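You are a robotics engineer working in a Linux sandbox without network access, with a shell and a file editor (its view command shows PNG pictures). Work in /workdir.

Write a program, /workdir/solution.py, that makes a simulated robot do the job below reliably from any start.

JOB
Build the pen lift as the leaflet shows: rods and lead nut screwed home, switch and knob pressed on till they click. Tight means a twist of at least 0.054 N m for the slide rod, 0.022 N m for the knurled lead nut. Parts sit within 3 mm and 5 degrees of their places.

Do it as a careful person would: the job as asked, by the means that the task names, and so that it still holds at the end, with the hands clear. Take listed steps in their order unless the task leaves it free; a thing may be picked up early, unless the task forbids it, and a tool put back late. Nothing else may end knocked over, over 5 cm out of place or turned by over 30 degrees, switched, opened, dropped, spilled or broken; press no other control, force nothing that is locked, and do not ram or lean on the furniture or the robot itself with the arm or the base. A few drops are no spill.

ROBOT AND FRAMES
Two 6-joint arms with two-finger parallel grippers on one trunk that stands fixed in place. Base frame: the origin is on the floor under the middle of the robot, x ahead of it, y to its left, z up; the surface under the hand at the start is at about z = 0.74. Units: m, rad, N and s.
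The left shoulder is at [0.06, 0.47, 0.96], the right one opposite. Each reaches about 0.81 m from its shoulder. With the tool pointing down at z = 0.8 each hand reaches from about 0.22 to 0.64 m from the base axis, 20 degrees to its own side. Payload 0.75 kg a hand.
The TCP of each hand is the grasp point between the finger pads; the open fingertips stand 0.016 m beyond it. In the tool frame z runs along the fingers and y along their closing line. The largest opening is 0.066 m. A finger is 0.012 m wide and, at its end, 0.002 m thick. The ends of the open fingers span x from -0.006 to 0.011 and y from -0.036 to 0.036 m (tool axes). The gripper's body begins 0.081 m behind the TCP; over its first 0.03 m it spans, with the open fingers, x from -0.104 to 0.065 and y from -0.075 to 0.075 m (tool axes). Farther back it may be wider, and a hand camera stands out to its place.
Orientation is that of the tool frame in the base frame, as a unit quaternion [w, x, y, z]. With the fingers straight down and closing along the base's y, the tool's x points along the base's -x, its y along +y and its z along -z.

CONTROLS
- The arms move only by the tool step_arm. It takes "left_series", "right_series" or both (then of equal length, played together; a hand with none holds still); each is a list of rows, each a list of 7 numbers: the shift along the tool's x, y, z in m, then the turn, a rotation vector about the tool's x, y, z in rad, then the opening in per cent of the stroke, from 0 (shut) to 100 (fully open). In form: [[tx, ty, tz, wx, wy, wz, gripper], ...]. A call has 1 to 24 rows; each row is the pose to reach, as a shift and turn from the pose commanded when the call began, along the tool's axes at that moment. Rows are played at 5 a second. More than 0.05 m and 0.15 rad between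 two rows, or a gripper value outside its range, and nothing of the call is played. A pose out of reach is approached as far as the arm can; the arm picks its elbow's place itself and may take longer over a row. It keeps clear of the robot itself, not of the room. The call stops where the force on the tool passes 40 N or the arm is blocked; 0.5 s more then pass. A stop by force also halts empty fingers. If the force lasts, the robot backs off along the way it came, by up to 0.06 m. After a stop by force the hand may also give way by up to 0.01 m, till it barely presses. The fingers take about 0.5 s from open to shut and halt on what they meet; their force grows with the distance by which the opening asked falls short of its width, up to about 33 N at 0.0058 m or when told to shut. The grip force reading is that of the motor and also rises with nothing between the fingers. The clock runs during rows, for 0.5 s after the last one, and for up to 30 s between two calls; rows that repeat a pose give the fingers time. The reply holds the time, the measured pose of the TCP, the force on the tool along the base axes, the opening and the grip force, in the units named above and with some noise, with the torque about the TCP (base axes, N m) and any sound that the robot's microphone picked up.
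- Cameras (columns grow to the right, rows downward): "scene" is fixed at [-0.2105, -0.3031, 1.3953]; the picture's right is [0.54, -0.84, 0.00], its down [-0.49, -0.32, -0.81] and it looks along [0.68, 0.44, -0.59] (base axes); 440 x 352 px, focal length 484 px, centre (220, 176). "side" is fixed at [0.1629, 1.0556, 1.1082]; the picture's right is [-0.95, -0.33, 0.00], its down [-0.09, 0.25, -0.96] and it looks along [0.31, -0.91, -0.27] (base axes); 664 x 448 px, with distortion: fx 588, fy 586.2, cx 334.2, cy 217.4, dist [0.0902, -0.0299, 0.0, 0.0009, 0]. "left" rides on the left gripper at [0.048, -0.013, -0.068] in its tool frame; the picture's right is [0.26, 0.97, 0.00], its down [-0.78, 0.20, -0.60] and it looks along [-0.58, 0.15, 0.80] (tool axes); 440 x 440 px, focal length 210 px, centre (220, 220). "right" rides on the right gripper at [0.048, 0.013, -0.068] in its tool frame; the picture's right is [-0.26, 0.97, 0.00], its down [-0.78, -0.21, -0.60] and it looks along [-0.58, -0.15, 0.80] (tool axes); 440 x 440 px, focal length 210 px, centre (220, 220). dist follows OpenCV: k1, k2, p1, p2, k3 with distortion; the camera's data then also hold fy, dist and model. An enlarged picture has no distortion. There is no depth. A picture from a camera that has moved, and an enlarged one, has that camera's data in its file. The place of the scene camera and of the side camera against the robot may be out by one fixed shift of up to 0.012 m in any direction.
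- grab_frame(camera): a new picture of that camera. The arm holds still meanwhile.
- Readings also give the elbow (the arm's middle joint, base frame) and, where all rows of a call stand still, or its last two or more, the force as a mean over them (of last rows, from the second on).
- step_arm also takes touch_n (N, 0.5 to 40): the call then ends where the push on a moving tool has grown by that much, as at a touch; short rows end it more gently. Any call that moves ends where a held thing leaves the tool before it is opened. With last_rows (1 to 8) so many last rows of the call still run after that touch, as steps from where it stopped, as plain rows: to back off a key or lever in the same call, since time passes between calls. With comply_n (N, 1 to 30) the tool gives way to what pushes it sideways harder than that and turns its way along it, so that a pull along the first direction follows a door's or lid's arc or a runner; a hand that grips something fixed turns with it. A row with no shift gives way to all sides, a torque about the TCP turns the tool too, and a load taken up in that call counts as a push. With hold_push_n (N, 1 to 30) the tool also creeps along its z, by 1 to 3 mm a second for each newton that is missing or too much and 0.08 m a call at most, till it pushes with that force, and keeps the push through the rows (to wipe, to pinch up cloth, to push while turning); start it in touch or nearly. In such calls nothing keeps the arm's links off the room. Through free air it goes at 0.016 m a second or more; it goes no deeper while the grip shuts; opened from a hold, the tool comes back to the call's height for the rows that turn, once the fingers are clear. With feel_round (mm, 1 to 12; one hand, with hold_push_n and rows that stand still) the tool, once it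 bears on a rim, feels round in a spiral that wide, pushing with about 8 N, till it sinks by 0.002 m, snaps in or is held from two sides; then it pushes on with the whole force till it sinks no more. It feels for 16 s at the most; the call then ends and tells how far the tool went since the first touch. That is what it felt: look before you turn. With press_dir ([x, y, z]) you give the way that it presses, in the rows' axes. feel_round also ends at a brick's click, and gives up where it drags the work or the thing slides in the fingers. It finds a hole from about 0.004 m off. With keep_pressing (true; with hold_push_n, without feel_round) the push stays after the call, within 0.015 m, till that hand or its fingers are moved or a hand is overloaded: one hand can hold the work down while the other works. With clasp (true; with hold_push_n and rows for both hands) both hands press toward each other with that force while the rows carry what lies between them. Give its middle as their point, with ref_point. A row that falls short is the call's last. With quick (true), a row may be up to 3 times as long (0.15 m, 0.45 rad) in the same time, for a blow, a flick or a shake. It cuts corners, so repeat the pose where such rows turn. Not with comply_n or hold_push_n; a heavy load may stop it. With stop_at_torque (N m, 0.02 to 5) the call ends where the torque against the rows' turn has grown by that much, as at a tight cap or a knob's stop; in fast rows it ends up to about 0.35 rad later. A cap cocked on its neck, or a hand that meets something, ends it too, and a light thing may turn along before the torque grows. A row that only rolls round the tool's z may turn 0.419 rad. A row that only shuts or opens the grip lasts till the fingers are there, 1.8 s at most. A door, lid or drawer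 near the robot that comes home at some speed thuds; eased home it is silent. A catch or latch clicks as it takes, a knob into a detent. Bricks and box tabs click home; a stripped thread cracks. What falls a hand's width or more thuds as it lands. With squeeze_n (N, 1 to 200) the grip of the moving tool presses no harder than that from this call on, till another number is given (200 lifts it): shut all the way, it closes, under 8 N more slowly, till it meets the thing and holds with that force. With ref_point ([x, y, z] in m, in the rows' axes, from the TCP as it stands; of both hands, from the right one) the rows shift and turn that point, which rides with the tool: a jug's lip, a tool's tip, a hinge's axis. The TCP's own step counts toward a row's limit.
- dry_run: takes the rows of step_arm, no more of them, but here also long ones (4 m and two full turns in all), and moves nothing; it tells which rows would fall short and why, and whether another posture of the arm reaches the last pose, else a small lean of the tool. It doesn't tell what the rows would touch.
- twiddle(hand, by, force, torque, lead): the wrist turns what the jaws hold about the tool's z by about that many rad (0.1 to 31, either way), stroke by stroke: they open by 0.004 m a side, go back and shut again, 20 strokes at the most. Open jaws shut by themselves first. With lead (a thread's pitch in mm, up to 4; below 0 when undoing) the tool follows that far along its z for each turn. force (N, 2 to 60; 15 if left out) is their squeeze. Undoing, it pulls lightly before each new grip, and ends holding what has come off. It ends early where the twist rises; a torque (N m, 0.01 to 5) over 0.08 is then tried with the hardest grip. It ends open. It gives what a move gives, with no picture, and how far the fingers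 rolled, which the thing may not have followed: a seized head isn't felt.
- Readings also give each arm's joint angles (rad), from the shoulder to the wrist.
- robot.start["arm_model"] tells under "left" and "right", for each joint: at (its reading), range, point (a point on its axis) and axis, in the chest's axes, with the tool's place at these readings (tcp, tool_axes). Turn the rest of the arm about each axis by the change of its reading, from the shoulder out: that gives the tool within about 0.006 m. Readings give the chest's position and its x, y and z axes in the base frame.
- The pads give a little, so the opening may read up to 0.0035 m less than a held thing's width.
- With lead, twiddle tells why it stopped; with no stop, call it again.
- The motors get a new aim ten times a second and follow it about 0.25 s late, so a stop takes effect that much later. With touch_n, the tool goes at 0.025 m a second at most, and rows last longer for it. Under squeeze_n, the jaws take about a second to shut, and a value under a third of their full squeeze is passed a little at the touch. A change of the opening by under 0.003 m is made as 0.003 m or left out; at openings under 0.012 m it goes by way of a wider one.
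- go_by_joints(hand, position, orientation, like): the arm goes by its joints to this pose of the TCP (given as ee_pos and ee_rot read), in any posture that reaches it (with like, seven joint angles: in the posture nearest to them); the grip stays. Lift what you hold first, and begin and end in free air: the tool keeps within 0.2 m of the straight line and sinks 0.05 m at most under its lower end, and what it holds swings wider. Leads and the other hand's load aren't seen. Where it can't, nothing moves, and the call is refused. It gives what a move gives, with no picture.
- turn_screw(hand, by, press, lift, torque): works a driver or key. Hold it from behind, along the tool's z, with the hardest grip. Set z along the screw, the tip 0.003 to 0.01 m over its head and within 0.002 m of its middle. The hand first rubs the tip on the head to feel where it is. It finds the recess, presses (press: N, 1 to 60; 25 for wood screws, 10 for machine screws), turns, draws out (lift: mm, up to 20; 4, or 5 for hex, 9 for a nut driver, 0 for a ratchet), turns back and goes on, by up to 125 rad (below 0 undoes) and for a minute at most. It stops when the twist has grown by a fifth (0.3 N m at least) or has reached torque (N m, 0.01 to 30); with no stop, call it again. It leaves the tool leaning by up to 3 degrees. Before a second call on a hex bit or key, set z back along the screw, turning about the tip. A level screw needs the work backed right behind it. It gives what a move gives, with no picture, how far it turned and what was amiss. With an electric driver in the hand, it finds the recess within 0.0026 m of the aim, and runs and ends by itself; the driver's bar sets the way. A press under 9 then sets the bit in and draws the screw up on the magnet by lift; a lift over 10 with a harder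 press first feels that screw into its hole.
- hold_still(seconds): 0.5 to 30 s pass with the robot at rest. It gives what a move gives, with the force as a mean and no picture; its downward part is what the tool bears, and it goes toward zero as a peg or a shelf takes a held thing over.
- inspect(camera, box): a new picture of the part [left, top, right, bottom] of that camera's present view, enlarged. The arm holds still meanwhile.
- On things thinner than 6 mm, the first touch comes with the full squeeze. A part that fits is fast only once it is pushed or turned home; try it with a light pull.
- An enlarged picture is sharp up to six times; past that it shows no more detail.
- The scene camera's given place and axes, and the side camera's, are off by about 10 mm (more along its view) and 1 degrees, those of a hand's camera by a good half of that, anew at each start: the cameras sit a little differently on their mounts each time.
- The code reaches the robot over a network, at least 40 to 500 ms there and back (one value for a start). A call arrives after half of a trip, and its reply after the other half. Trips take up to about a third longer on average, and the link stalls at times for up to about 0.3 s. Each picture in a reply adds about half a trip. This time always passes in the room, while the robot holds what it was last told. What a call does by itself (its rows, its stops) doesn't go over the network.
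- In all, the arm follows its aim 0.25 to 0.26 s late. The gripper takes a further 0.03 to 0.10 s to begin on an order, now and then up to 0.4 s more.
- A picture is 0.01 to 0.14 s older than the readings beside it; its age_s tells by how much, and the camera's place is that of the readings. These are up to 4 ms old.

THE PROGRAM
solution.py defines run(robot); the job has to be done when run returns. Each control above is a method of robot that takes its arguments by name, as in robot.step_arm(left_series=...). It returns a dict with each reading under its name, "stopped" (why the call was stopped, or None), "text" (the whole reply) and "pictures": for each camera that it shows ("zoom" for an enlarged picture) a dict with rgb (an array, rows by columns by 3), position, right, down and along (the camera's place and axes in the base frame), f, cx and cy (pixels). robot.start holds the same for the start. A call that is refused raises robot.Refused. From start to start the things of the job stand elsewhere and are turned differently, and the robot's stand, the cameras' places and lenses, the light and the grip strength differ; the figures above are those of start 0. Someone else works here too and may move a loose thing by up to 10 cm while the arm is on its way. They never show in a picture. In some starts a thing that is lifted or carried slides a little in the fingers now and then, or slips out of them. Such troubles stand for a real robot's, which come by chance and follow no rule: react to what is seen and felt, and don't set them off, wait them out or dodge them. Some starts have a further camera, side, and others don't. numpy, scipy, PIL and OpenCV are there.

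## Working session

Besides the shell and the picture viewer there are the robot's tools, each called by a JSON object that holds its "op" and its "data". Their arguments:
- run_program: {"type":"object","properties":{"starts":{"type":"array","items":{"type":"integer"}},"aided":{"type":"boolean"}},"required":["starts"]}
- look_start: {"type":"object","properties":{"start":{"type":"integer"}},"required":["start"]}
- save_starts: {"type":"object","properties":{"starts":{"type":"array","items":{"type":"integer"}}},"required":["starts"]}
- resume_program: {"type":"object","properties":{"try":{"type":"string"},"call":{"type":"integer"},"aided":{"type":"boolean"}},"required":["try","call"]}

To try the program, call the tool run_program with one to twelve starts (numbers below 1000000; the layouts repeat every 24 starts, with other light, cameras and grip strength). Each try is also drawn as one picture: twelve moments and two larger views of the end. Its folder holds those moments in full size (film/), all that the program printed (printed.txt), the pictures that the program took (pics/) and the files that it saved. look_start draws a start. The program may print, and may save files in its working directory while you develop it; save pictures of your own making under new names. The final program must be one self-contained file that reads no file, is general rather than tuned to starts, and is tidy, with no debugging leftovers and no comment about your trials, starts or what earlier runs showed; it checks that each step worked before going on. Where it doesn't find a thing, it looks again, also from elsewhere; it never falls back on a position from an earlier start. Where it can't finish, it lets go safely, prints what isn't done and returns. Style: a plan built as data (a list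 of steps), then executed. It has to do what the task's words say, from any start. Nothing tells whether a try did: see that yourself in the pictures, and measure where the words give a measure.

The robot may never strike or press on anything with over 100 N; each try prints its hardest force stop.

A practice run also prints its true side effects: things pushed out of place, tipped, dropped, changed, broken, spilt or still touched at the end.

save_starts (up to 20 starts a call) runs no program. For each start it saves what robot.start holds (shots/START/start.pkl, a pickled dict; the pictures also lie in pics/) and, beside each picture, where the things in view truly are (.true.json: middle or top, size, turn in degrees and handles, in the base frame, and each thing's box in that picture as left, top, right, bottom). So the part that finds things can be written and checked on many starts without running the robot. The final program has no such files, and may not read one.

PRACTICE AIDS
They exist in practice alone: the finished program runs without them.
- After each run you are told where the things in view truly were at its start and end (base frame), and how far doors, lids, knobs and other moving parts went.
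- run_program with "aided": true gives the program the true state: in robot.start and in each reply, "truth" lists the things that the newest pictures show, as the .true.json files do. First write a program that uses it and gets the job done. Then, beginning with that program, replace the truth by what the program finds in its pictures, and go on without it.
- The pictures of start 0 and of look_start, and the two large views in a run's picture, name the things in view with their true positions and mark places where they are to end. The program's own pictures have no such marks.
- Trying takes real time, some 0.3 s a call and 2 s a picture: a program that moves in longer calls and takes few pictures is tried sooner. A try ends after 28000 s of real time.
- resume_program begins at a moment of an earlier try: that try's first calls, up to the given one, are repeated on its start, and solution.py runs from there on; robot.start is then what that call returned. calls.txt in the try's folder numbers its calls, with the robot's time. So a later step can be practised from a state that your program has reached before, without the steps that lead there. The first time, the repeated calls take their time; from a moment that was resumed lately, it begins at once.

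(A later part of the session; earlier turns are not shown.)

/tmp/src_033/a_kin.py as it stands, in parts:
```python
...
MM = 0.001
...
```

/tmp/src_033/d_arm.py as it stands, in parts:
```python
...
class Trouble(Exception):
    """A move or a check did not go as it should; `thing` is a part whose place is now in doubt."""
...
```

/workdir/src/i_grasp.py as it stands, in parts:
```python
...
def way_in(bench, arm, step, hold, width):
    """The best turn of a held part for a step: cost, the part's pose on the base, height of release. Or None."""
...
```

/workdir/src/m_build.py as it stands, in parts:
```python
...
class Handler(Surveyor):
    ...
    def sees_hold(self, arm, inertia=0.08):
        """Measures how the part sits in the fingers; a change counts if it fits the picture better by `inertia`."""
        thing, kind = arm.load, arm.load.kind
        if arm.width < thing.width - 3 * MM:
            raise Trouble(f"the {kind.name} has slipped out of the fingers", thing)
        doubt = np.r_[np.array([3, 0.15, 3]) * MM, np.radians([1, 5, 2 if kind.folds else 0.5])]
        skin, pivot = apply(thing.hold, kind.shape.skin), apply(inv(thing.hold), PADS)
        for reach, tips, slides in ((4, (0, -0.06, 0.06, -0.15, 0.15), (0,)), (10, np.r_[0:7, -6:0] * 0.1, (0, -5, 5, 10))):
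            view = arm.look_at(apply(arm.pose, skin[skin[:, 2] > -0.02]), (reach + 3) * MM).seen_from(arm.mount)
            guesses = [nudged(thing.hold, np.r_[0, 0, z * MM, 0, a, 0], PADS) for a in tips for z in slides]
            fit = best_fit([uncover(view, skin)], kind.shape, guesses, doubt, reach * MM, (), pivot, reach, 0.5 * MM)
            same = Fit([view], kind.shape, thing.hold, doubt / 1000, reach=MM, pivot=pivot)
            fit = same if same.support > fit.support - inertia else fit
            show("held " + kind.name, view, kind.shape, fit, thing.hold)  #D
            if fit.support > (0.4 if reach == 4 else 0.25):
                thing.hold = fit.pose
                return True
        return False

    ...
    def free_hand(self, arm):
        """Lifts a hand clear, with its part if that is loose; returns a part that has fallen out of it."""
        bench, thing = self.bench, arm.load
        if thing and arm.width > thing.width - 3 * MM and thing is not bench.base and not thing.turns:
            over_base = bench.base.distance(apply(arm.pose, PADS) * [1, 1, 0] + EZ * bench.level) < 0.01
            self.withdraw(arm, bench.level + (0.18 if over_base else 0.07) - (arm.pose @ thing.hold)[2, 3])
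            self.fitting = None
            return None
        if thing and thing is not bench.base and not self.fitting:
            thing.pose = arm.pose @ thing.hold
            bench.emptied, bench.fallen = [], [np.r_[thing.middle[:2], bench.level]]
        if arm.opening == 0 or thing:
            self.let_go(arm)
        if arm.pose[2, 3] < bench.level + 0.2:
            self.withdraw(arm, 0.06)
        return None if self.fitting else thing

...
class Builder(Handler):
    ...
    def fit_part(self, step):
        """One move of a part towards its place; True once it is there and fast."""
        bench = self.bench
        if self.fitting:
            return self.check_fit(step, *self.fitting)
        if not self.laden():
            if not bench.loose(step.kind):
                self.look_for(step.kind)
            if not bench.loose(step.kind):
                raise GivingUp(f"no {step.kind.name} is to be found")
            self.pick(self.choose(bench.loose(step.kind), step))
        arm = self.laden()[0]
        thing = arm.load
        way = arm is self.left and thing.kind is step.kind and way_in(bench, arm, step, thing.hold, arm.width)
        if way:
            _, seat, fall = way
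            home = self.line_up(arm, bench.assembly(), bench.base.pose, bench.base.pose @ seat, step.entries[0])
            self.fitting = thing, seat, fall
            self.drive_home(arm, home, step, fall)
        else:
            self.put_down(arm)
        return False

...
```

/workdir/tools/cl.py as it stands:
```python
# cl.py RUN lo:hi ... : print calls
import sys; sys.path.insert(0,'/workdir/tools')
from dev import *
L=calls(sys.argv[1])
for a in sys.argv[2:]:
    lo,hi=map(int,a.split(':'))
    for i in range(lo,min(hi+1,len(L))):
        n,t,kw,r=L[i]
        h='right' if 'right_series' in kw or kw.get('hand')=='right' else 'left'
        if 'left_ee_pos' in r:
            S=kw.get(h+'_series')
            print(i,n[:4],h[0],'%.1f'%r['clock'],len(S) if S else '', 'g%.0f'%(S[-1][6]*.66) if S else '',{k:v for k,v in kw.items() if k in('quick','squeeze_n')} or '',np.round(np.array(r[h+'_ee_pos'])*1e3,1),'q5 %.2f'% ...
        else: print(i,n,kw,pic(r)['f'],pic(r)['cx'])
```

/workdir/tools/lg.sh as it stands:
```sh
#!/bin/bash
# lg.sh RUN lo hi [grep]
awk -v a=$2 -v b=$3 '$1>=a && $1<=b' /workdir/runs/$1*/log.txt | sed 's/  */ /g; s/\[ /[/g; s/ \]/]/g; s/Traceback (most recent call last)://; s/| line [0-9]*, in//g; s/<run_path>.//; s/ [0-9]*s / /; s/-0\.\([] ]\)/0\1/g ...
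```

```bash
cd /workdir && python3 - <<'E'
import sys; sys.path.insert(0,'/workdir/tools'); from ed import sub
sub('m_build.py',
"        if arm.width < thing.width - 3 * MM:\n            raise Trouble(f\"the {kind.name} has slipped","        if arm.width < 3 * MM:\n            raise Trouble(f\"the {kind.name} has slipped",
"if thing and arm.width > thing.width - 3 * MM and thing is not","if thing and arm.width > 3 * MM and thing is not",
"""        for reach, tips, slides in ((4, (0, -0.06, 0.06, -0.15, 0.15), (0,)), (10, np.r_[0:7, -6:0] * 0.1, (0, -5, 5, 10))):
""","""        far = [0, -5, 5, 10] + [20] * (kind.height > 0.1)
        for reach, tips, slides in ((4, (0, -0.06, 0.06, -0.15, 0.15), [0]), (10, np.r_[0:7, -6:0] * 0.1, far)):
""",
"""        way = arm is self.left and thing.kind is step.kind and way_in(bench, arm, step, thing.hold, arm.width)
""","""        is_ready = arm is self.left and thing.kind is step.kind and arm.width > thing.width - 2.5 * MM
        way = is_ready and way_in(bench, arm, step, thing.hold, arm.width)
""")
E
cat tools/aims.py | head -30; python3 tools/cl.py 034_start112 853:863 1076:1084| cut -c1-130; tools/lg.sh 034_start112 1058 1090 | cut -c1-110
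```

```text
exec(open('/workdir/tools/dev.py').read())
np.set_printoptions(precision=1)
L=calls(sys.argv[1]); h=sys.argv[2]; a=Arm(Fake(L[0][3] if 'arm_model' in L[0][3] else calls('013_start0')[0][3]),h); aim=None
for i,(n,t,kw,r) in enumerate(L):
    if n=='go_by_joints' and kw['hand']==h:
        w,x,y,z=kw['orientation']; aim=frame(kw['position'],Rotation.from_quat([x,y,z,w]).as_matrix())
    elif n=='step_arm' and h+'_series' in kw and aim is not None:
        s=kw[h+'_series'][-1]; aim=aim@frame(s[:3],turn(s[3:6]))
    else: continue
    a.take(r); F=np.r_[r[h+'_ft_force'],r[h+'_torque']]
    if int(sys.argv[3])<=i<=int(sys.argv[4]): print(i,t,'q-aim',(a.q-a.kin.inverse(aim,1,-1))*1e3,'F',F[:3],F[3:]*1e3,'tau',a.kin.jacobian(a.q).T@F,'p',a.reading[:3,3]*1e3)
853 step r 1909.0 24 g32  [ 304.8 -556.5 1030.6] q5 -0.36 w 32.3 0.0 [10.4, -2.7, 3.1] -0.06 
854 step r 1910.4 2 g32  [ 297.8 -560.  1029.9] q5 -0.40 w 32.3 0.1 [8.6, -4.6, 3.3] 0.01 
855 step l 1916.1 24 g38  [310.    7.3 795.5] q5 0.09 w 37.7 0.0 [-7.7, 13.8, 2.0] -0.07 
856 step l 1917.2 1 g38  [307.6   5.4 793.2] q5 0.10 w 37.7 0.2 [-7.3, 15.4, 3.9] -0.04 
857 inspect {'camera': 'left', 'box': [183, 124, 264, 205]} 1141.4 201.0
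858 step l 1919.7 5 g38  [314.    5.7 777.9] q5 0.08 w 37.7 0.1 [-0.2, -0.7, 3.5] 0.03 
859 step l 1921.4 4 g38  [309.4   6.9 778.4] q5 0.09 w 37.7 0.2 [10.0, -17.9, -5.7] -0.04 
860 step l 1923.1 4 g38  [310.3   9.  774.9] q5 0.09 w 37.7 0.0 [-2.9, 5.3, 3.5] 0.08 
861 step l 1925.0 5 g38  [308.4   6.4 788.5] q5 0.09 w 37.7 0.1 [1.6, -0.8, -6.3] -0.07 
862 step l 1926.9 5 g38  [307.2   9.  773.8] q5 0.09 w 37.7 0.0 [-6.4, 12.3, 3.6] 0.02 
863 inspect {'camera': 'scene', 'box': [132, 111, 204, 183]} 1805.3 474.2
1076 step l 2402.2 6 g0  [474.2  75.3 908.6] q5 -1.58 w 19.9 33.1 [18.7, -21.9, 1.5] 0.13 
1077 step l 2403.9 4 g0  [474.9  75.7 907.9] q5 -1.58 w 19.9 33.4 [18.2, -19.9, 1.1] 0.07 
1078 step l 2405.6 4 g0  [474.7  76.1 907.5] q5 -1.57 w 19.9 33.3 [17.8, -18.8, 0.9] 0.02 
1079 step l 2407.3 4 g0  [474.2  76.3 907.5] q5 -1.57 w 19.9 33.4 [11.5, -11.3, -1.3] 0.06 
1080 step l 2409.0 4 g0  [472.6  77.5 900. ] q5 -1.57 w 19.9 32.9 [6.5, -6.5, -2.0] -0.04 
1081 step l 2410.7 4 g0  [473.   75.  901.6] q5 -1.57 w 19.9 32.8 [-15.2, 16.1, -2.9] -0.03 
1082 step l 2412.6 5 g0  [471.5  68.8 909.6] q5 -1.57 w 19.9 33.0 [-16.2, 18.8, -3.6] -0.1 
1083 step l 2414.3 4 g0  [474.4  77.2 905. ] q5 -1.58 w 19.9 32.8 [18.0, -20.3, 0.1] 0.12 
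1084 step l 2416.8 8 g0  [473.1  77.6 892.1] q5 -1.57 w 19.9 32.5 [-7.0, 8.3, 1.5] -0.01 
1060 hover bumper sup 0.72 n 166 [1 3.1 1.1] [-0.3 -0.4 0]
1063 back off [1.9 -3.2 0.7] [-0.7 -0.1 -3.8]
1065 came in [0.3 0.9 -1.2]
1070 gripped [0.5 -0.8 0.6] 20.00 33.30
1072 held bumper sup 0.47 n 126 [-0.5 0.2 -0.6] [4.2 0.4 0.2]
1074 held bumper sup 0.46 n 126 [0 0 0] [0 0 0]
1075 mouth bumper sup 0.62 n 78 [-0.5 -0.1 0] [0 0 0]
1081 back off [-0.2 0.9 -2.4] [1.1 1.2 4.7]
1083 came in [-0.5 -1 1.2]
1083 over entry [-0.5 -1 1.2]
1084 entered 48.00 [-1 1.6 -9.1]
1085 entered 38.00 [-0.6 -0.5 -1.8]
1086 wiggled [-0.5 -0.1 -7.8]
1087 down [0.2 -0.5 0.1]
```

```bash
cd /workdir && wc -l src/*.py && cat tools/mk.sh && ls runs | tail -20 && df -h . | tail -1
```

```text
   147 src/a_kin.py
   357 src/b_fit.py
    77 src/c_hand.py
   234 src/d_arm.py
   157 src/e_parts.py
   117 src/f_survey.py
   180 src/g_bench.py
    39 src/h_plan.py
   303 src/i_grasp.py
   347 src/j_find.py
   182 src/k_look.py
   517 src/m_build.py
  2657 total
#!/bin/bash
cd /workdir; cat src/*.py exp/rec.py exp/$1.py > solution.py; python3 -c "import ast;ast.parse(open('solution.py').read())"
032_start110
032_start115
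032_start116
032_start117
032_start118
032_start122
033_start105
033_start109
033_start111
033_start112
033_start113
033_start119
033_start121
033_start127
034_start105
034_start111
034_start112
034_start119
034_start128
034_start129
/dev/vda        252G  8.4G   73G  11% /
```

```bash
cd /workdir && cat src/a_kin.py src/b_fit.py src/c_hand.py
```

```text
import time  #D
from contextlib import contextmanager
from functools import cached_property, lru_cache
from itertools import product

import cv2
import numpy as np
from scipy import ndimage
from scipy.spatial.transform import Rotation

EX, EY, EZ = np.eye(3)
MM = 0.001
TABLE = 0.74


# ---------------------------------------------------------------- geometry

def unit(v):
    return v / np.maximum(np.linalg.norm(v, axis=-1, keepdims=True), 1e-12)


def norm(v):
    return float(np.linalg.norm(v))


def wrap(a, period=2 * np.pi):
    return (a + period / 2) % period - period / 2


def turn(w):
    """Rotation matrix of a rotation vector."""
    return cv2.Rodrigues(np.asarray(w, float))[0]


def turn_vector(R):
    return Rotation.from_matrix(R).as_rotvec()


def nearest_rotation(M):
    return Rotation.from_matrix(M).as_matrix()


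def frame(p=(0, 0, 0), R=None):
    T = np.eye(4)
    T[:3, 3] = p
    if R is not None:
        T[:3, :3] = R
    return T


def inv(T):
    return frame(-T[:3, :3].T @ T[:3, 3], T[:3, :3].T)


def apply(T, points):
    return np.asarray(points, float) @ T[:3, :3].T + T[:3, 3]


def shifted(T, d):
    return frame(T[:3, 3] + d, T[:3, :3])


def angle_between(a, b):
    return float(np.arctan2(norm(np.cross(a, b)), np.dot(a, b)))


def swing(a, b):
    """The smallest rotation that takes direction a to direction b."""
    axis = np.cross(a, b)
    if norm(axis) < 1e-9:
        axis = np.cross(a, EX if abs(a[0]) < 0.9 else EY)
    return turn(unit(axis) * angle_between(a, b))


def blend(A, B, s):
    R = turn(s * turn_vector(B[:3, :3] @ A[:3, :3].T)) @ A[:3, :3]
    return frame(A[:3, 3] + s * (B[:3, 3] - A[:3, 3]), R)


def heading(a):
    return np.array([np.cos(a), np.sin(a), 0.0])


def tool_axes(azimuth, pitch=0.0):
    """Fingers down and the camera on the side `azimuth`; pitch > 0 lifts the camera over the fingers."""
    return turn(EZ * azimuth) @ np.diag([1.0, -1.0, -1.0]) @ turn(EY * pitch)


# ---------------------------------------------------------------- arm kinematics

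class Kinematics:
    """A six-joint arm with a spherical wrist, measured from the robot's own arm model."""
    JOINTS = [0, 1, 3, 4, 5, 6]

    def __init__(self, start, hand):
        model = start["arm_model"][hand]
        at = np.array(model["at"])[self.JOINTS]
        points = np.array(model["point"])[self.JOINTS]
        axes = np.array(model["axis"])[self.JOINTS]
        self.low, self.high = np.array(model["range"])[self.JOINTS].T
        self.side = float(np.sign(axes[0, 2]))
        self.shoulder = points[1] + np.round(start["chest position"], 3)
        upper = points[2] - points[1]
        self.upper = norm(upper)
        self.fore = round(norm(points[4] - points[2]), 3)
        self.hand = norm(np.array(model["tcp"]) - points[4])
        self.crank = np.arctan2(upper @ heading(self.side * at[0]), upper[2]) - at[1]

    def chain(self, q):
        """The tool's pose, and a point on each joint's axis with that axis."""
        s = self.side
        R1 = turn(EZ * s * q[0])
        R3 = R1 @ turn(EY * (q[1] + q[2]))
        R4 = R3 @ turn(EZ * s * q[3])
        R5 = R4 @ turn(EY * q[4])
        elbow = self.shoulder + R1 @ turn(EY * (q[1] + self.crank))[:, 2] * self.upper
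        wrist = elbow + R3[:, 2] * self.fore
        T = frame(wrist + R5[:, 2] * self.hand, R5 @ turn(EZ * s * q[5]))
        points = np.array([self.shoulder, self.shoulder, elbow, wrist, wrist, wrist])
        axes = np.array([s * EZ, R1[:, 1], R1[:, 1], s * R3[:, 2], R4[:, 1], s * R5[:, 2]])
        return T, points, axes

    def forward(self, q):
        return self.chain(q)[0]

    def jacobian(self, q):
        T, points, axes = self.chain(q)
        return np.vstack([np.cross(axes, T[:3, 3] - points).T, axes.T])

    def stretch(self, T):
        """How far out the wrist is at a tool pose, as a share of the straight arm's length."""
        return norm(T[:3, 3] - T[:3, 2] * self.hand - self.shoulder) / (self.upper + self.fore)

    def inverse(self, T, stretch=1.0):
        """Joint angles for a tool pose (elbow up, wrist not flipped), or None."""
        d = T[:3, 3] - T[:3, 2] * self.hand - self.shoulder
        reach = norm(d)
        if not 0.16 < reach < stretch * (self.upper + self.fore):
            return None
        yaw = np.arctan2(d[1], d[0])
        bend = np.arccos((reach ** 2 - self.upper ** 2 - self.fore ** 2) / (2 * self.upper * self.fore))
        lean = (np.arctan2(np.hypot(d[0], d[1]), d[2])
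                - np.arctan2(self.fore * np.sin(bend), self.upper + self.fore * np.cos(bend)))
        W = (turn(EZ * yaw) @ turn(EY * (lean + bend))).T @ T[:3, :3]
        return np.array([self.side * yaw, lean - self.crank, bend + self.crank,
                         self.side * np.arctan2(W[1, 2], W[0, 2]), np.arccos(np.clip(W[2, 2], -1, 1)),
                         self.side * np.arctan2(W[2, 1], -W[2, 0])])


# ---------------------------------------------------------------- pictures and model fitting

class View:
    """A picture with its lens, the camera's pose and the pixels that the fingers leave free."""

    def __init__(self, picture, pose, free=None):
        self.rgb = np.ascontiguousarray(picture["rgb"])
        self.f = float(picture["f"])
        self.centre = np.array([picture["cx"], picture["cy"]]) - 0.5
        self.size = np.array(self.rgb.shape[1::-1])
        self.pose = pose
        self.free = np.ones(self.rgb.shape[:2], bool) if free is None else free

    @property
    @lru_cache(maxsize=6)
    def smooth(self):
        return cv2.GaussianBlur(self.rgb.astype(np.float32), (0, 0), 0.7)

    def seen_from(self, pose):
        """The same picture, with the camera's pose given in another frame."""
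        other = object.__new__(View)
        other.__dict__.update(self.__dict__, pose=pose)
        return other

    def towards(self, point, cell, half):
        """The view cut out round a point and turned to face it, with pixels as wide as `cell` there."""
        eye = self.pose[:3, 3]
        lens = {"f": norm(point - eye) / cell, "cx": half + 0.5, "cy": half + 0.5}
        pose = frame(eye, swing(self.pose[:3, 2], point - eye) @ self.pose[:3, :3])
        pixels = np.indices((2 * half + 1,) * 2).T
        uv = self.project(eye + np.dstack([(pixels - half) / lens["f"], np.ones(pixels.shape[:2])]) @ pose[:3, :3].T)
        shrink = cell * self.f / self.depth(point)
        image = self.rgb if shrink < 1.5 else cv2.GaussianBlur(self.rgb, (0, 0), shrink / 3)
        return View({"rgb": self.sample(uv, image), **lens}, pose, self.shows(uv, 1))

    def project(self, points):
        c = apply(inv(self.pose), points)
        return c[..., :2] / np.maximum(c[..., 2:], 1e-3) * self.f + self.centre

    def depth(self, point):
        return (point - self.pose[:3, 3]) @ self.pose[:3, 2]

    def ray(self, uv):
        xy = (np.asarray(uv, float) - self.centre) / self.f
        return np.concatenate([xy, np.ones_like(xy[..., :1])], -1) @ self.pose[:3, :3].T

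    def on_level(self, uv, z):
        d = self.ray(uv)
        return self.pose[:3, 3] + d * (z - self.pose[2, 3]) / np.minimum(d[..., 2:], -1e-3)

    def shows(self, uv, border=3):
        inside = np.all((uv > border) & (uv < self.size - 1 - border), axis=-1)
        ij = np.clip(np.round(uv), 0, self.size - 1).astype(int)
        return inside & self.free[ij[..., 1], ij[..., 0]]

    def sample(self, uv, image=None):
        grid = uv.reshape(len(uv), -1, 2).astype(np.float32)
        image = self.smooth if image is None else image
        values = cv2.remap(image, grid, None, cv2.INTER_LINEAR, borderMode=cv2.BORDER_REPLICATE)
        return values.reshape(*uv.shape[:-1], -1)

    def edges_across(self, uv, normals, reach):
        """Offsets and strengths (0 to 1) of the colour edges along each normal."""
        steps = np.arange(-reach - 2, reach + 3.0)
        line = uv[:, None] + steps[:, None] * normals[:, None]
        sideways = np.array([-2.0, 0.0, 2.0])[:, None] * (normals[:, ::-1] * [1, -1])[:, None]
        colour = self.sample(line[:, :, None] + sideways[:, None]).mean(2)
        g = np.linalg.norm(colour[:, 2:] - colour[:, :-2], axis=2) / 2
        a, b, c = g[:, :-2], g[:, 1:-1], g[:, 2:]
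        peak = (b > a) & (b >= c) & self.shows(line[:, 2:-2], 1)
        offsets = steps[2:-2] + np.where(peak, (a - c) / np.minimum(2 * (a - 2 * b + c), -1e-6), 0)
        floor = 3.0 + 0.03 * colour[:, 2:-2].mean(2)
        return offsets, peak * b ** 2 / (b ** 2 + floor ** 2)


class Shape:
    """The edges of a part and the solids that hide them; built in mm, kept in m."""

    def __init__(self, step=2.0, bore=0.0):
        self.step, self.bore = step, bore * MM
        self.points, self.tangents = np.zeros((0, 3)), np.zeros((0, 3))
        self.flank = np.zeros(0)
        self.drums, self.blocks = np.zeros((0, 5)), np.zeros((0, 6))

    def _add(self, points, tangents, flank=0.0):
        self.points = np.vstack([self.points, points * MM])
        self.tangents = np.vstack([self.tangents, np.broadcast_to(tangents, points.shape)])
        self.flank = np.r_[self.flank, np.full(len(points), flank * MM)]
        return self

    def line(self, a, b, flank=0.0):
        a, b = np.array(a, float), np.array(b, float)
        n = max(1, int(norm(b - a) / self.step + 0.3719))
        return self._add(a + ((np.arange(n) + 0.5) / n)[:, None] * (b - a), unit(b - a), flank)

    def ring(self, r, z, at=(0, 0), least=20):
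        a = np.linspace(0, 2 * np.pi, max(least, int(2 * np.pi * r / self.step)), endpoint=False)
        return self._add(np.c_[at[0] + r * np.cos(a), at[1] + r * np.sin(a), z + 0 * a],
                         np.c_[-np.sin(a), np.cos(a), 0 * a])

    def drum(self, r, z0, z1, at=(0, 0), rims=(0, 1)):
        self.drums = np.vstack([self.drums, np.array([*at, r, z0, z1]) * MM])
        for i in rims:
            self.ring(r, (z0, z1)[i], at)
        return self.line([*at, z0], [*at, z1], r).line([*at, z0], [*at, z1], -r)

    def oblong(self, x0, x1, y0, y1, z, corner=0.0):
        for y in (y0, y1):
            self.line([x0 + corner, y, z], [x1 - corner, y, z])
        for x in (x0, x1):
            self.line([x, y0 + corner, z], [x, y1 - corner, z])
        return self

    def solid(self, x0, x1, y0, y1, z0, z1):
        self.blocks = np.vstack([self.blocks, np.array([x0, y0, z0, x1, y1, z1]) * MM])
        return self

    def block(self, x0, x1, y0, y1, z0, z1, corner=0.0):
        self.oblong(x0, x1, y0, y1, z0, corner).oblong(x0, x1, y0, y1, z1, corner)
        return self.solid(x0, x1, y0, y1, z0, z1)

    def near(self, point, radius):
        """The same solids, with only the edges near a point."""
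        other, keep = Shape(), np.linalg.norm(self.points - point, axis=1) < radius
        other.points, other.tangents, other.flank = self.points[keep], self.tangents[keep], self.flank[keep]
        other.drums, other.blocks = self.drums, self.blocks
        return other

    def join(self, other, offset):
        """Adds another shape, shifted by `offset`."""
        x, y, z = offset
        self.points, self.tangents = np.vstack([self.points, other.points + offset]), np.vstack([self.tangents, other.tangents])
        self.flank = np.r_[self.flank, other.flank]
        self.drums = np.vstack([self.drums, other.drums + [x, y, 0, z, z]])
        self.blocks = np.vstack([self.blocks, other.blocks + [x, y, z, x, y, z]])

    def outline_from(self, eye):
        """Edge points as seen from `eye`: those on a drum's axis move out to its flanks."""
        d = eye[:2] - self.points[:, :2]
        distance = np.maximum(np.linalg.norm(d, axis=1), 1e-6)
        u = d / distance[:, None]
        r = np.abs(self.flank)
        c = np.minimum(r / distance, 1.0)
        points = self.points.copy()
        points[:, :2] += (r * c)[:, None] * u + (self.flank * np.sqrt(1 - c * c))[:, None] * u[:, ::-1] * [-1, 1]
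        return points, c < 0.9

    def first_hit(self, eye, points, grow=0.0):
        """The share of the way from `eye` to each point at which it meets a solid; infinite where it doesn't."""
        d = points - eye
        d = np.where(np.abs(d) < 1e-9, 1e-9, d).T

        def through(x, y, r):
            o = eye[:2] - (x, y)
            a, b = d[0] ** 2 + d[1] ** 2, o @ d[:2]
            root = np.sqrt(np.maximum(b * b - a * (o @ o - r * r), 0))
            return (-b - root) / a, (-b + root) / a

        first, spans = np.full(len(points), np.inf), []
        for block in self.blocks:
            t0, t1 = (block[:3] - grow - eye)[:, None] / d, (block[3:] + grow - eye)[:, None] / d
            spans.append((np.minimum(t0, t1).max(0), np.maximum(t0, t1).min(0)))
        for x, y, r, z0, z1 in self.drums:
            near, far = through(x, y, r + grow)
            t0, t1 = (z0 - grow - eye[2]) / d[2], (z1 + grow - eye[2]) / d[2]
            spans.append((np.maximum(near, np.minimum(t0, t1)), np.minimum(far, np.maximum(t0, t1))))
        into, out = through(0, 0, self.bore - grow) if self.bore else (0, 0)
        for near, far in spans:
            near = np.where((into < near) & (near < out), out, near)
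            first = np.where((near < far) & (near < first) & (far > 0), near, first)
        return first

    def hides(self, eye, points, grow=-0.15 * MM):
        """Which points lie behind or inside the solids, as seen from `eye`."""
        return self.first_hit(eye, points, grow) < 1

    @cached_property
    def bounds(self):
        x, y, r, z0, z1 = self.drums.T
        boxes = np.vstack([self.blocks, np.c_[x - r, y - r, z0, x + r, y + r, z1]])
        return np.array([boxes[:, :3].min(0), boxes[:, 3:].max(0)])

    def distance(self, points):
        """Signed distance of each point from the solids."""
        p = points[:, None]
        beyond = [np.maximum(self.blocks[:, :3] - p, p - self.blocks[:, 3:]),
                  np.stack([np.linalg.norm(p[..., :2] - self.drums[:, :2], axis=2) - self.drums[:, 2],
                            np.maximum(self.drums[:, 3] - p[..., 2], p[..., 2] - self.drums[:, 4])], -1)]
        return np.hstack([np.linalg.norm(np.maximum(b, 0), axis=2) + np.minimum(b.max(2), 0) for b in beyond]).min(1)

    @cached_property
    def skins(self):
        """Points spread over the surface of each solid."""
        skins = [box_skin(block[:3], block[3:], 7 * MM) for block in self.blocks]
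        for x, y, r, z0, z1 in self.drums:
            skins.append(np.array([[x, y, z] + r * heading(a) for z in np.linspace(z0, z1, 2 + int((z1 - z0) / 0.012))
                                   for a in np.linspace(0, 2 * np.pi, 4 * int(1 + r / 0.004), endpoint=False)]))
        return skins

    @cached_property
    def skin(self):
        return np.vstack(self.skins)


def box_skin(low, high, step):
    grid = np.stack(np.meshgrid(*[np.linspace(a, b, 2 + int((b - a) / step)) for a, b in zip(low, high)]), -1)
    return grid[np.any((grid == low) | (grid == high), axis=-1)]


def visible_edges(view, shape, pose, screens=()):
    """Indices, places, pixels and picture normals of the edge points that the view shows."""
    eye = view.pose[:3, 3]
    local, keep = shape.outline_from(apply(inv(pose), eye))
    points = apply(pose, local)
    uv = view.project(points)
    index = np.flatnonzero(keep & (view.depth(points) > 0.01) & view.shows(uv))
    index = index[~shape.hides(apply(inv(pose), eye), local[index])]
    for other, at in screens:
        index = index[~other.hides(apply(inv(at), eye), apply(inv(at), points[index]), 0.7 * MM)]
    points, uv = points[index], uv[index]
    along = unit(view.project(points + 1e-4 * shape.tangents[index] @ pose[:3, :3].T) - uv)
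    return index, points, uv, along[:, ::-1] * [1, -1]


def edge_rows(view, points, normals, pivot):
    """How each point moves along its picture normal when the part shifts, or turns about `pivot`."""
    c = apply(inv(view.pose), points)
    g = np.c_[normals, -np.sum(normals * c[:, :2], 1) / c[:, 2]] * (view.f / c[:, 2:])
    g = g @ view.pose[:3, :3].T
    return np.c_[g, np.cross(points - pivot, g)]


def nudged(pose, x, pivot):
    R = turn(x[3:])
    return frame(pivot + x[:3] + R @ (pose[:3, 3] - pivot), R @ pose[:3, :3])


def spread(shift, tilt, yaw=None, height=None):
    """A pose's uncertainty, from mm and degrees."""
    return np.r_[np.array([shift, shift, shift if height is None else height]) * MM,
                 np.radians([tilt, tilt, tilt if yaw is None else yaw])]


class Fit:
    """Pulls a shape's edges onto the edges in some views, from a guess with a known spread."""

    def __init__(self, views, shape, guess, doubt, start=None, reach=2 * MM, screens=(), pivot=None):
        pose = guess if start is None else start
        local = shape.points.mean(0) if pivot is None else pivot
        prior = np.diag(1 / doubt ** 2)
        self.pose, self.support, self.count, self.information = pose, 0.0, 0, np.zeros((6, 6))
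        self.pivot, self.surprise = apply(pose, local), 0.0
        finest = min(max(v.depth(apply(pose, local)), 0.03) / v.f for v in views)
        levels = max(2, int(np.ceil(np.log2(max(reach / finest, 1.0)))) + 2)
        for level in range(levels):
            centre = apply(pose, local)
            off = np.r_[centre - apply(guess, local), turn_vector(pose[:3, :3] @ guess[:3, :3].T)]
            looks = [self._look(v, shape, pose, centre, reach / 2 ** level, screens) for v in views]
            looks = [look for look in looks if look]
            if not looks:
                self.support = 0.0
                return
            x = np.zeros(6)
            for _ in range(4):
                H, g, weights = np.zeros((6, 6)), np.zeros(6), []
                for rows, offsets, strengths, sigma in looks:
                    w = strengths * np.exp(-0.5 * ((offsets - (rows @ x)[:, None]) / sigma) ** 2)
                    best = np.arange(len(w)), w.argmax(1)
                    weighted = rows.T * w[best] / sigma ** 2
                    H += weighted @ rows
                    g += weighted @ offsets[best]
                    weights.append(w[best])
                x = np.linalg.solve(H + prior, g - prior @ off)
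            pose = nudged(pose, x, centre)
        weights = np.concatenate(weights)
        self.pose, self.pivot, self.information = pose, apply(pose, local), H
        self.surprise = np.sum((self.pivot - apply(guess, local)) ** 2) / doubt[:3].max() ** 2
        self.support, self.count = float(weights.mean()), len(weights)

    def weight(self, error):
        """What the fit tells of the pose, if the camera's own pose is out by this spread."""
        return self.information @ np.linalg.inv(4 * np.eye(6) + np.diag(error ** 2) @ self.information)

    @staticmethod
    def _look(view, shape, pose, centre, reach, screens):
        _, points, uv, normals = visible_edges(view, shape, pose, screens)
        if len(points) < 5:
            return None
        sigma = float(np.clip(reach * view.f / np.median(view.depth(points)), 1.0, 16.0))
        return (edge_rows(view, points, normals, centre), *view.edges_across(uv, normals, int(2 * sigma) + 2), sigma)


class EdgeMap:
    """Edge strength by direction in a shrunken picture, for sliding outlines over it."""
    BINS = 8

    def __init__(self, view, scale, pad):
        self.view, self.scale, self.pad = view, min(scale, 1.0), int(pad * min(scale, 1.0)) + 1
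        image = cv2.resize(view.smooth, None, fx=self.scale, fy=self.scale, interpolation=cv2.INTER_AREA)
        gx, gy = cv2.Sobel(image, -1, 1, 0) / 8, cv2.Sobel(image, -1, 0, 1) / 8
        xx, xy, yy = (cv2.transform(p, np.ones((1, 3))) for p in (gx * gx, gx * gy, gy * gy))
        total = xx + yy + 1e-6
        free = cv2.resize(view.free.astype(np.uint8), total.shape[::-1], interpolation=cv2.INTER_NEAREST)
        strength = total / (total + (4 + 0.04 * image[..., 1]) ** 2)
        self.maps = []
        for a in np.arange(self.BINS) * np.pi / self.BINS:
            c, s = float(np.cos(a)), float(np.sin(a))
            share = (c * c * xx + 2 * c * s * xy + s * s * yy) / total
            layer = np.where(free, strength * share * share * share, np.float32(0.15))
            layer = 0.5 * (layer + cv2.dilate(layer, np.ones((3, 3), np.uint8)))
            self.maps.append(np.pad(layer, self.pad + 1))

    def scores(self, uv, normals, most=150):
        """How well these edge points are borne out, for each shift within the pad."""
        side = 2 * self.pad + 1
        pick = np.linspace(0, len(uv) - 1, min(most, len(uv))).astype(int)
        bins = np.round(np.arctan2(normals[pick, 1], normals[pick, 0]) / np.pi * self.BINS).astype(int) % self.BINS
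        total = np.zeros((side, side), np.float32)
        for (u, v), b in zip((((uv[pick] + 0.5) * self.scale).astype(int) + 1).tolist(), bins.tolist()):
            total += self.maps[b][v:v + side, u:u + side]
        return total / max(len(pick), 10)

    def slide(self, shape, pose, screens=()):
        """The best score of the shape's outline within the pad, and the pose shifted there."""
        view = self.view
        _, points, uv, normals = visible_edges(view, shape, pose, screens)
        if len(uv) < 10:
            return 0.0, pose
        _, best, _, where = cv2.minMaxLoc(self.scores(uv, normals))
        middle, eye = points.mean(0), view.pose[:3, 3]
        aim = view.ray(view.project(middle) + (np.array(where) - self.pad) / self.scale)
        return best, shifted(pose, eye + unit(aim) * norm(middle - eye) - middle)


def best_fit(views, shape, guesses, doubt, pad=8 * MM, screens=(), pivot=None, keep=3, cell=0.7 * MM):
    """Slide each guessed pose over the first view, refine the likeliest ones and return the best fit."""
    view = views[0]
    pixel = max(view.depth(apply(guesses[0], shape.points.mean(0) if pivot is None else pivot)), 0.05) / view.f
    edges = EdgeMap(view, pixel / cell, pad / pixel)
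    starts = sorted(((*edges.slide(shape, guess, screens), guess) for guess in guesses), key=lambda s: -s[0])
    fits = [Fit(views, shape, guess, doubt, start, 2 * cell, screens, pivot)
            for _, start, guess in starts[:keep] + [(0, guesses[0], guesses[0])]]
    return max(fits, key=lambda fit: (fit.support - min(0.01 * fit.surprise, 0.1)) * min(fit.count, 30))


def joint_fit(views, shape, pose, screens=()):
    """The pose that views with slightly wrong camera places agree on, and the evidence for it."""
    for reach in (1.5 * MM, 0.8 * MM, 0.8 * MM):
        fits = [Fit([view], shape, pose, spread(1.5, 3 * reach / MM), reach=reach, screens=screens) for view in views]
        pivot = apply(pose, shape.points.mean(0))
        weights = [fit.support * fit.weight(spread(1, 0.5)) for fit in fits]
        pull = sum(weight @ np.r_[fit.pivot - pivot, turn_vector(fit.pose[:3, :3] @ pose[:3, :3].T)]
                   for weight, fit in zip(weights, fits))
        pose = nudged(pose, np.linalg.solve(sum(weights) + np.diag(spread(5, 10) ** -2), pull), pivot)
    return pose, sum(fit.count * (fit.support - 0.25) for fit in fits)


# ---------------------------------------------------------------- the gripper's shape

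STROKE = 66 * MM
PADS = np.array([3.3, 0.0, 15.3]) * MM
# Sections of a finger in mm: z, least and greatest x, inner and outer y beyond half the opening.
FINGER = np.array([[15.3, -1.6, 8.3, 0.0, 2.0], [-20, -14.3, 15.4, 3.5, 15.5], [-38, -21, 23, 5.3, 23],
                   [-49, -25, 29, 6.7, 25], [-64, -24, 27, 8, 25], [-81, -18, 21, 8, 26]])


def finger_corners(width, side, sections=FINGER):
    corners = [[[x, side * (y + width / 2 / MM), z] for x, y in ((x0, y0), (x1, y0), (x1, y1), (x0, y1))]
               for z, x0, x1, y0, y1 in sections]
    return np.array(corners) * MM


@lru_cache
def hand_cloud(width_mm):
    """Balls (x, y, z, radius) that cover the hand, with a margin that grows away from the fingertips."""
    points = []
    for z in (15.3, 11, 6, 0, -7, -14, -22, -30, -39, -49, -60, -71):
        x0, x1, y0, y1 = (np.interp(-z, -FINGER[:, 0], column) for column in FINGER.T[1:])
        ring = box_skin([x0, y0 + width_mm / 2], [x1, y1 + width_mm / 2], 4 + (15.3 - z) / 12)
        points += [np.c_[ring * [1, side], np.full(len(ring), z)] for side in (-1, 1)]
    for low, high in (([-22, -75, -110], [25, 75, -77]), ([-84, -22, -110], [66, 22, -82]),
                      ([-106, -22, -135], [-50, 22, -96]), ([44, -25, -92], [68, 25, -68])):
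        points.append(box_skin(low, high, 13))
    points = np.vstack(points)
    margin = 0.05 * np.linalg.norm(points - [3.3, 0, 15.3], axis=1) * np.clip((15.3 - points[:, 2]) / 60, 0, 1)
    return np.vstack([np.c_[points, margin], [[0, 0, z, 52] for z in (-130, -165, -200)]]) * MM


def finger_outline(width):
    """The edges of the fingers that the hand's own camera sees against the room."""
    shape = Shape(1.0)
    for side in (-1, 1):
        y = width / 2 / MM - 0.07
        inner, outer = np.array([-1.59, side * y, 15.34]), np.array([8.25, side * (y + 2.03), 15.34])
        shape.line(inner, [8.25, side * y, 15.34])
        shape.line(inner, inner + 55 * np.array([-0.359, side * 0.101, -1]))
        shape.line(outer, outer + 36 * np.array([0.199, side * 0.443, -1]))
    return shape


def free_of_fingers(view, width):
    """The pixels not covered by the fingers; the view's pose is given in the tool frame."""
    covered = np.zeros(view.rgb.shape[:2], np.uint8)
    for side in (-1, 1):
        uv = np.clip(view.project(finger_corners(width, side)), -3e4, 3e4)
        for pair in zip(uv, uv[1:]):
            cv2.fillConvexPoly(covered, cv2.convexHull(np.vstack(pair).round().astype(np.int32)), 1)
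    grow = 2 * int(1.5 + view.f / 250) + 1
    return cv2.dilate(covered, np.ones((grow, grow), np.uint8)) == 0


def uncover(view, points):
    """Frees the pixels of a held part's upper end, which stands between the fingers in plain sight."""
    points = points[(points[:, 2] < 0) & (points[:, 2] > -0.03)]
    if len(points):
        hull = cv2.convexHull(view.project(points).round().astype(np.int32))
        free = cv2.fillConvexPoly(view.free.astype(np.uint8), hull, 1)
        view.free = cv2.polylines(free, [hull], True, 1, int(view.f / 20)) > 0
    return view


def fit_camera_mount(picture, nominal, width):
    """Where the camera truly sits in the tool frame, judged from the fingers in its picture."""
    view, shape = View(picture, nominal), finger_outline(width)
    edges = EdgeMap(view, 0.5, 50)
    guesses = [edges.slide(shape, frame(nominal[:3, :3] @ [x, y, z]))
               for x in (-0.008, 0, 0.008) for y in (-0.008, 0, 0.008) for z in np.arange(-7, 8) * 0.003]
    guesses.sort(key=lambda guess: -guess[0])
    fits = [Fit([view], shape, np.eye(4), spread(10, 1), start, 3 * MM, pivot=nominal[:3, 3])
            for _, start in guesses[:4]]
    best = max(fits, key=lambda fit: fit.support * fit.count)
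    return inv(best.pose) @ nominal, best.support
```

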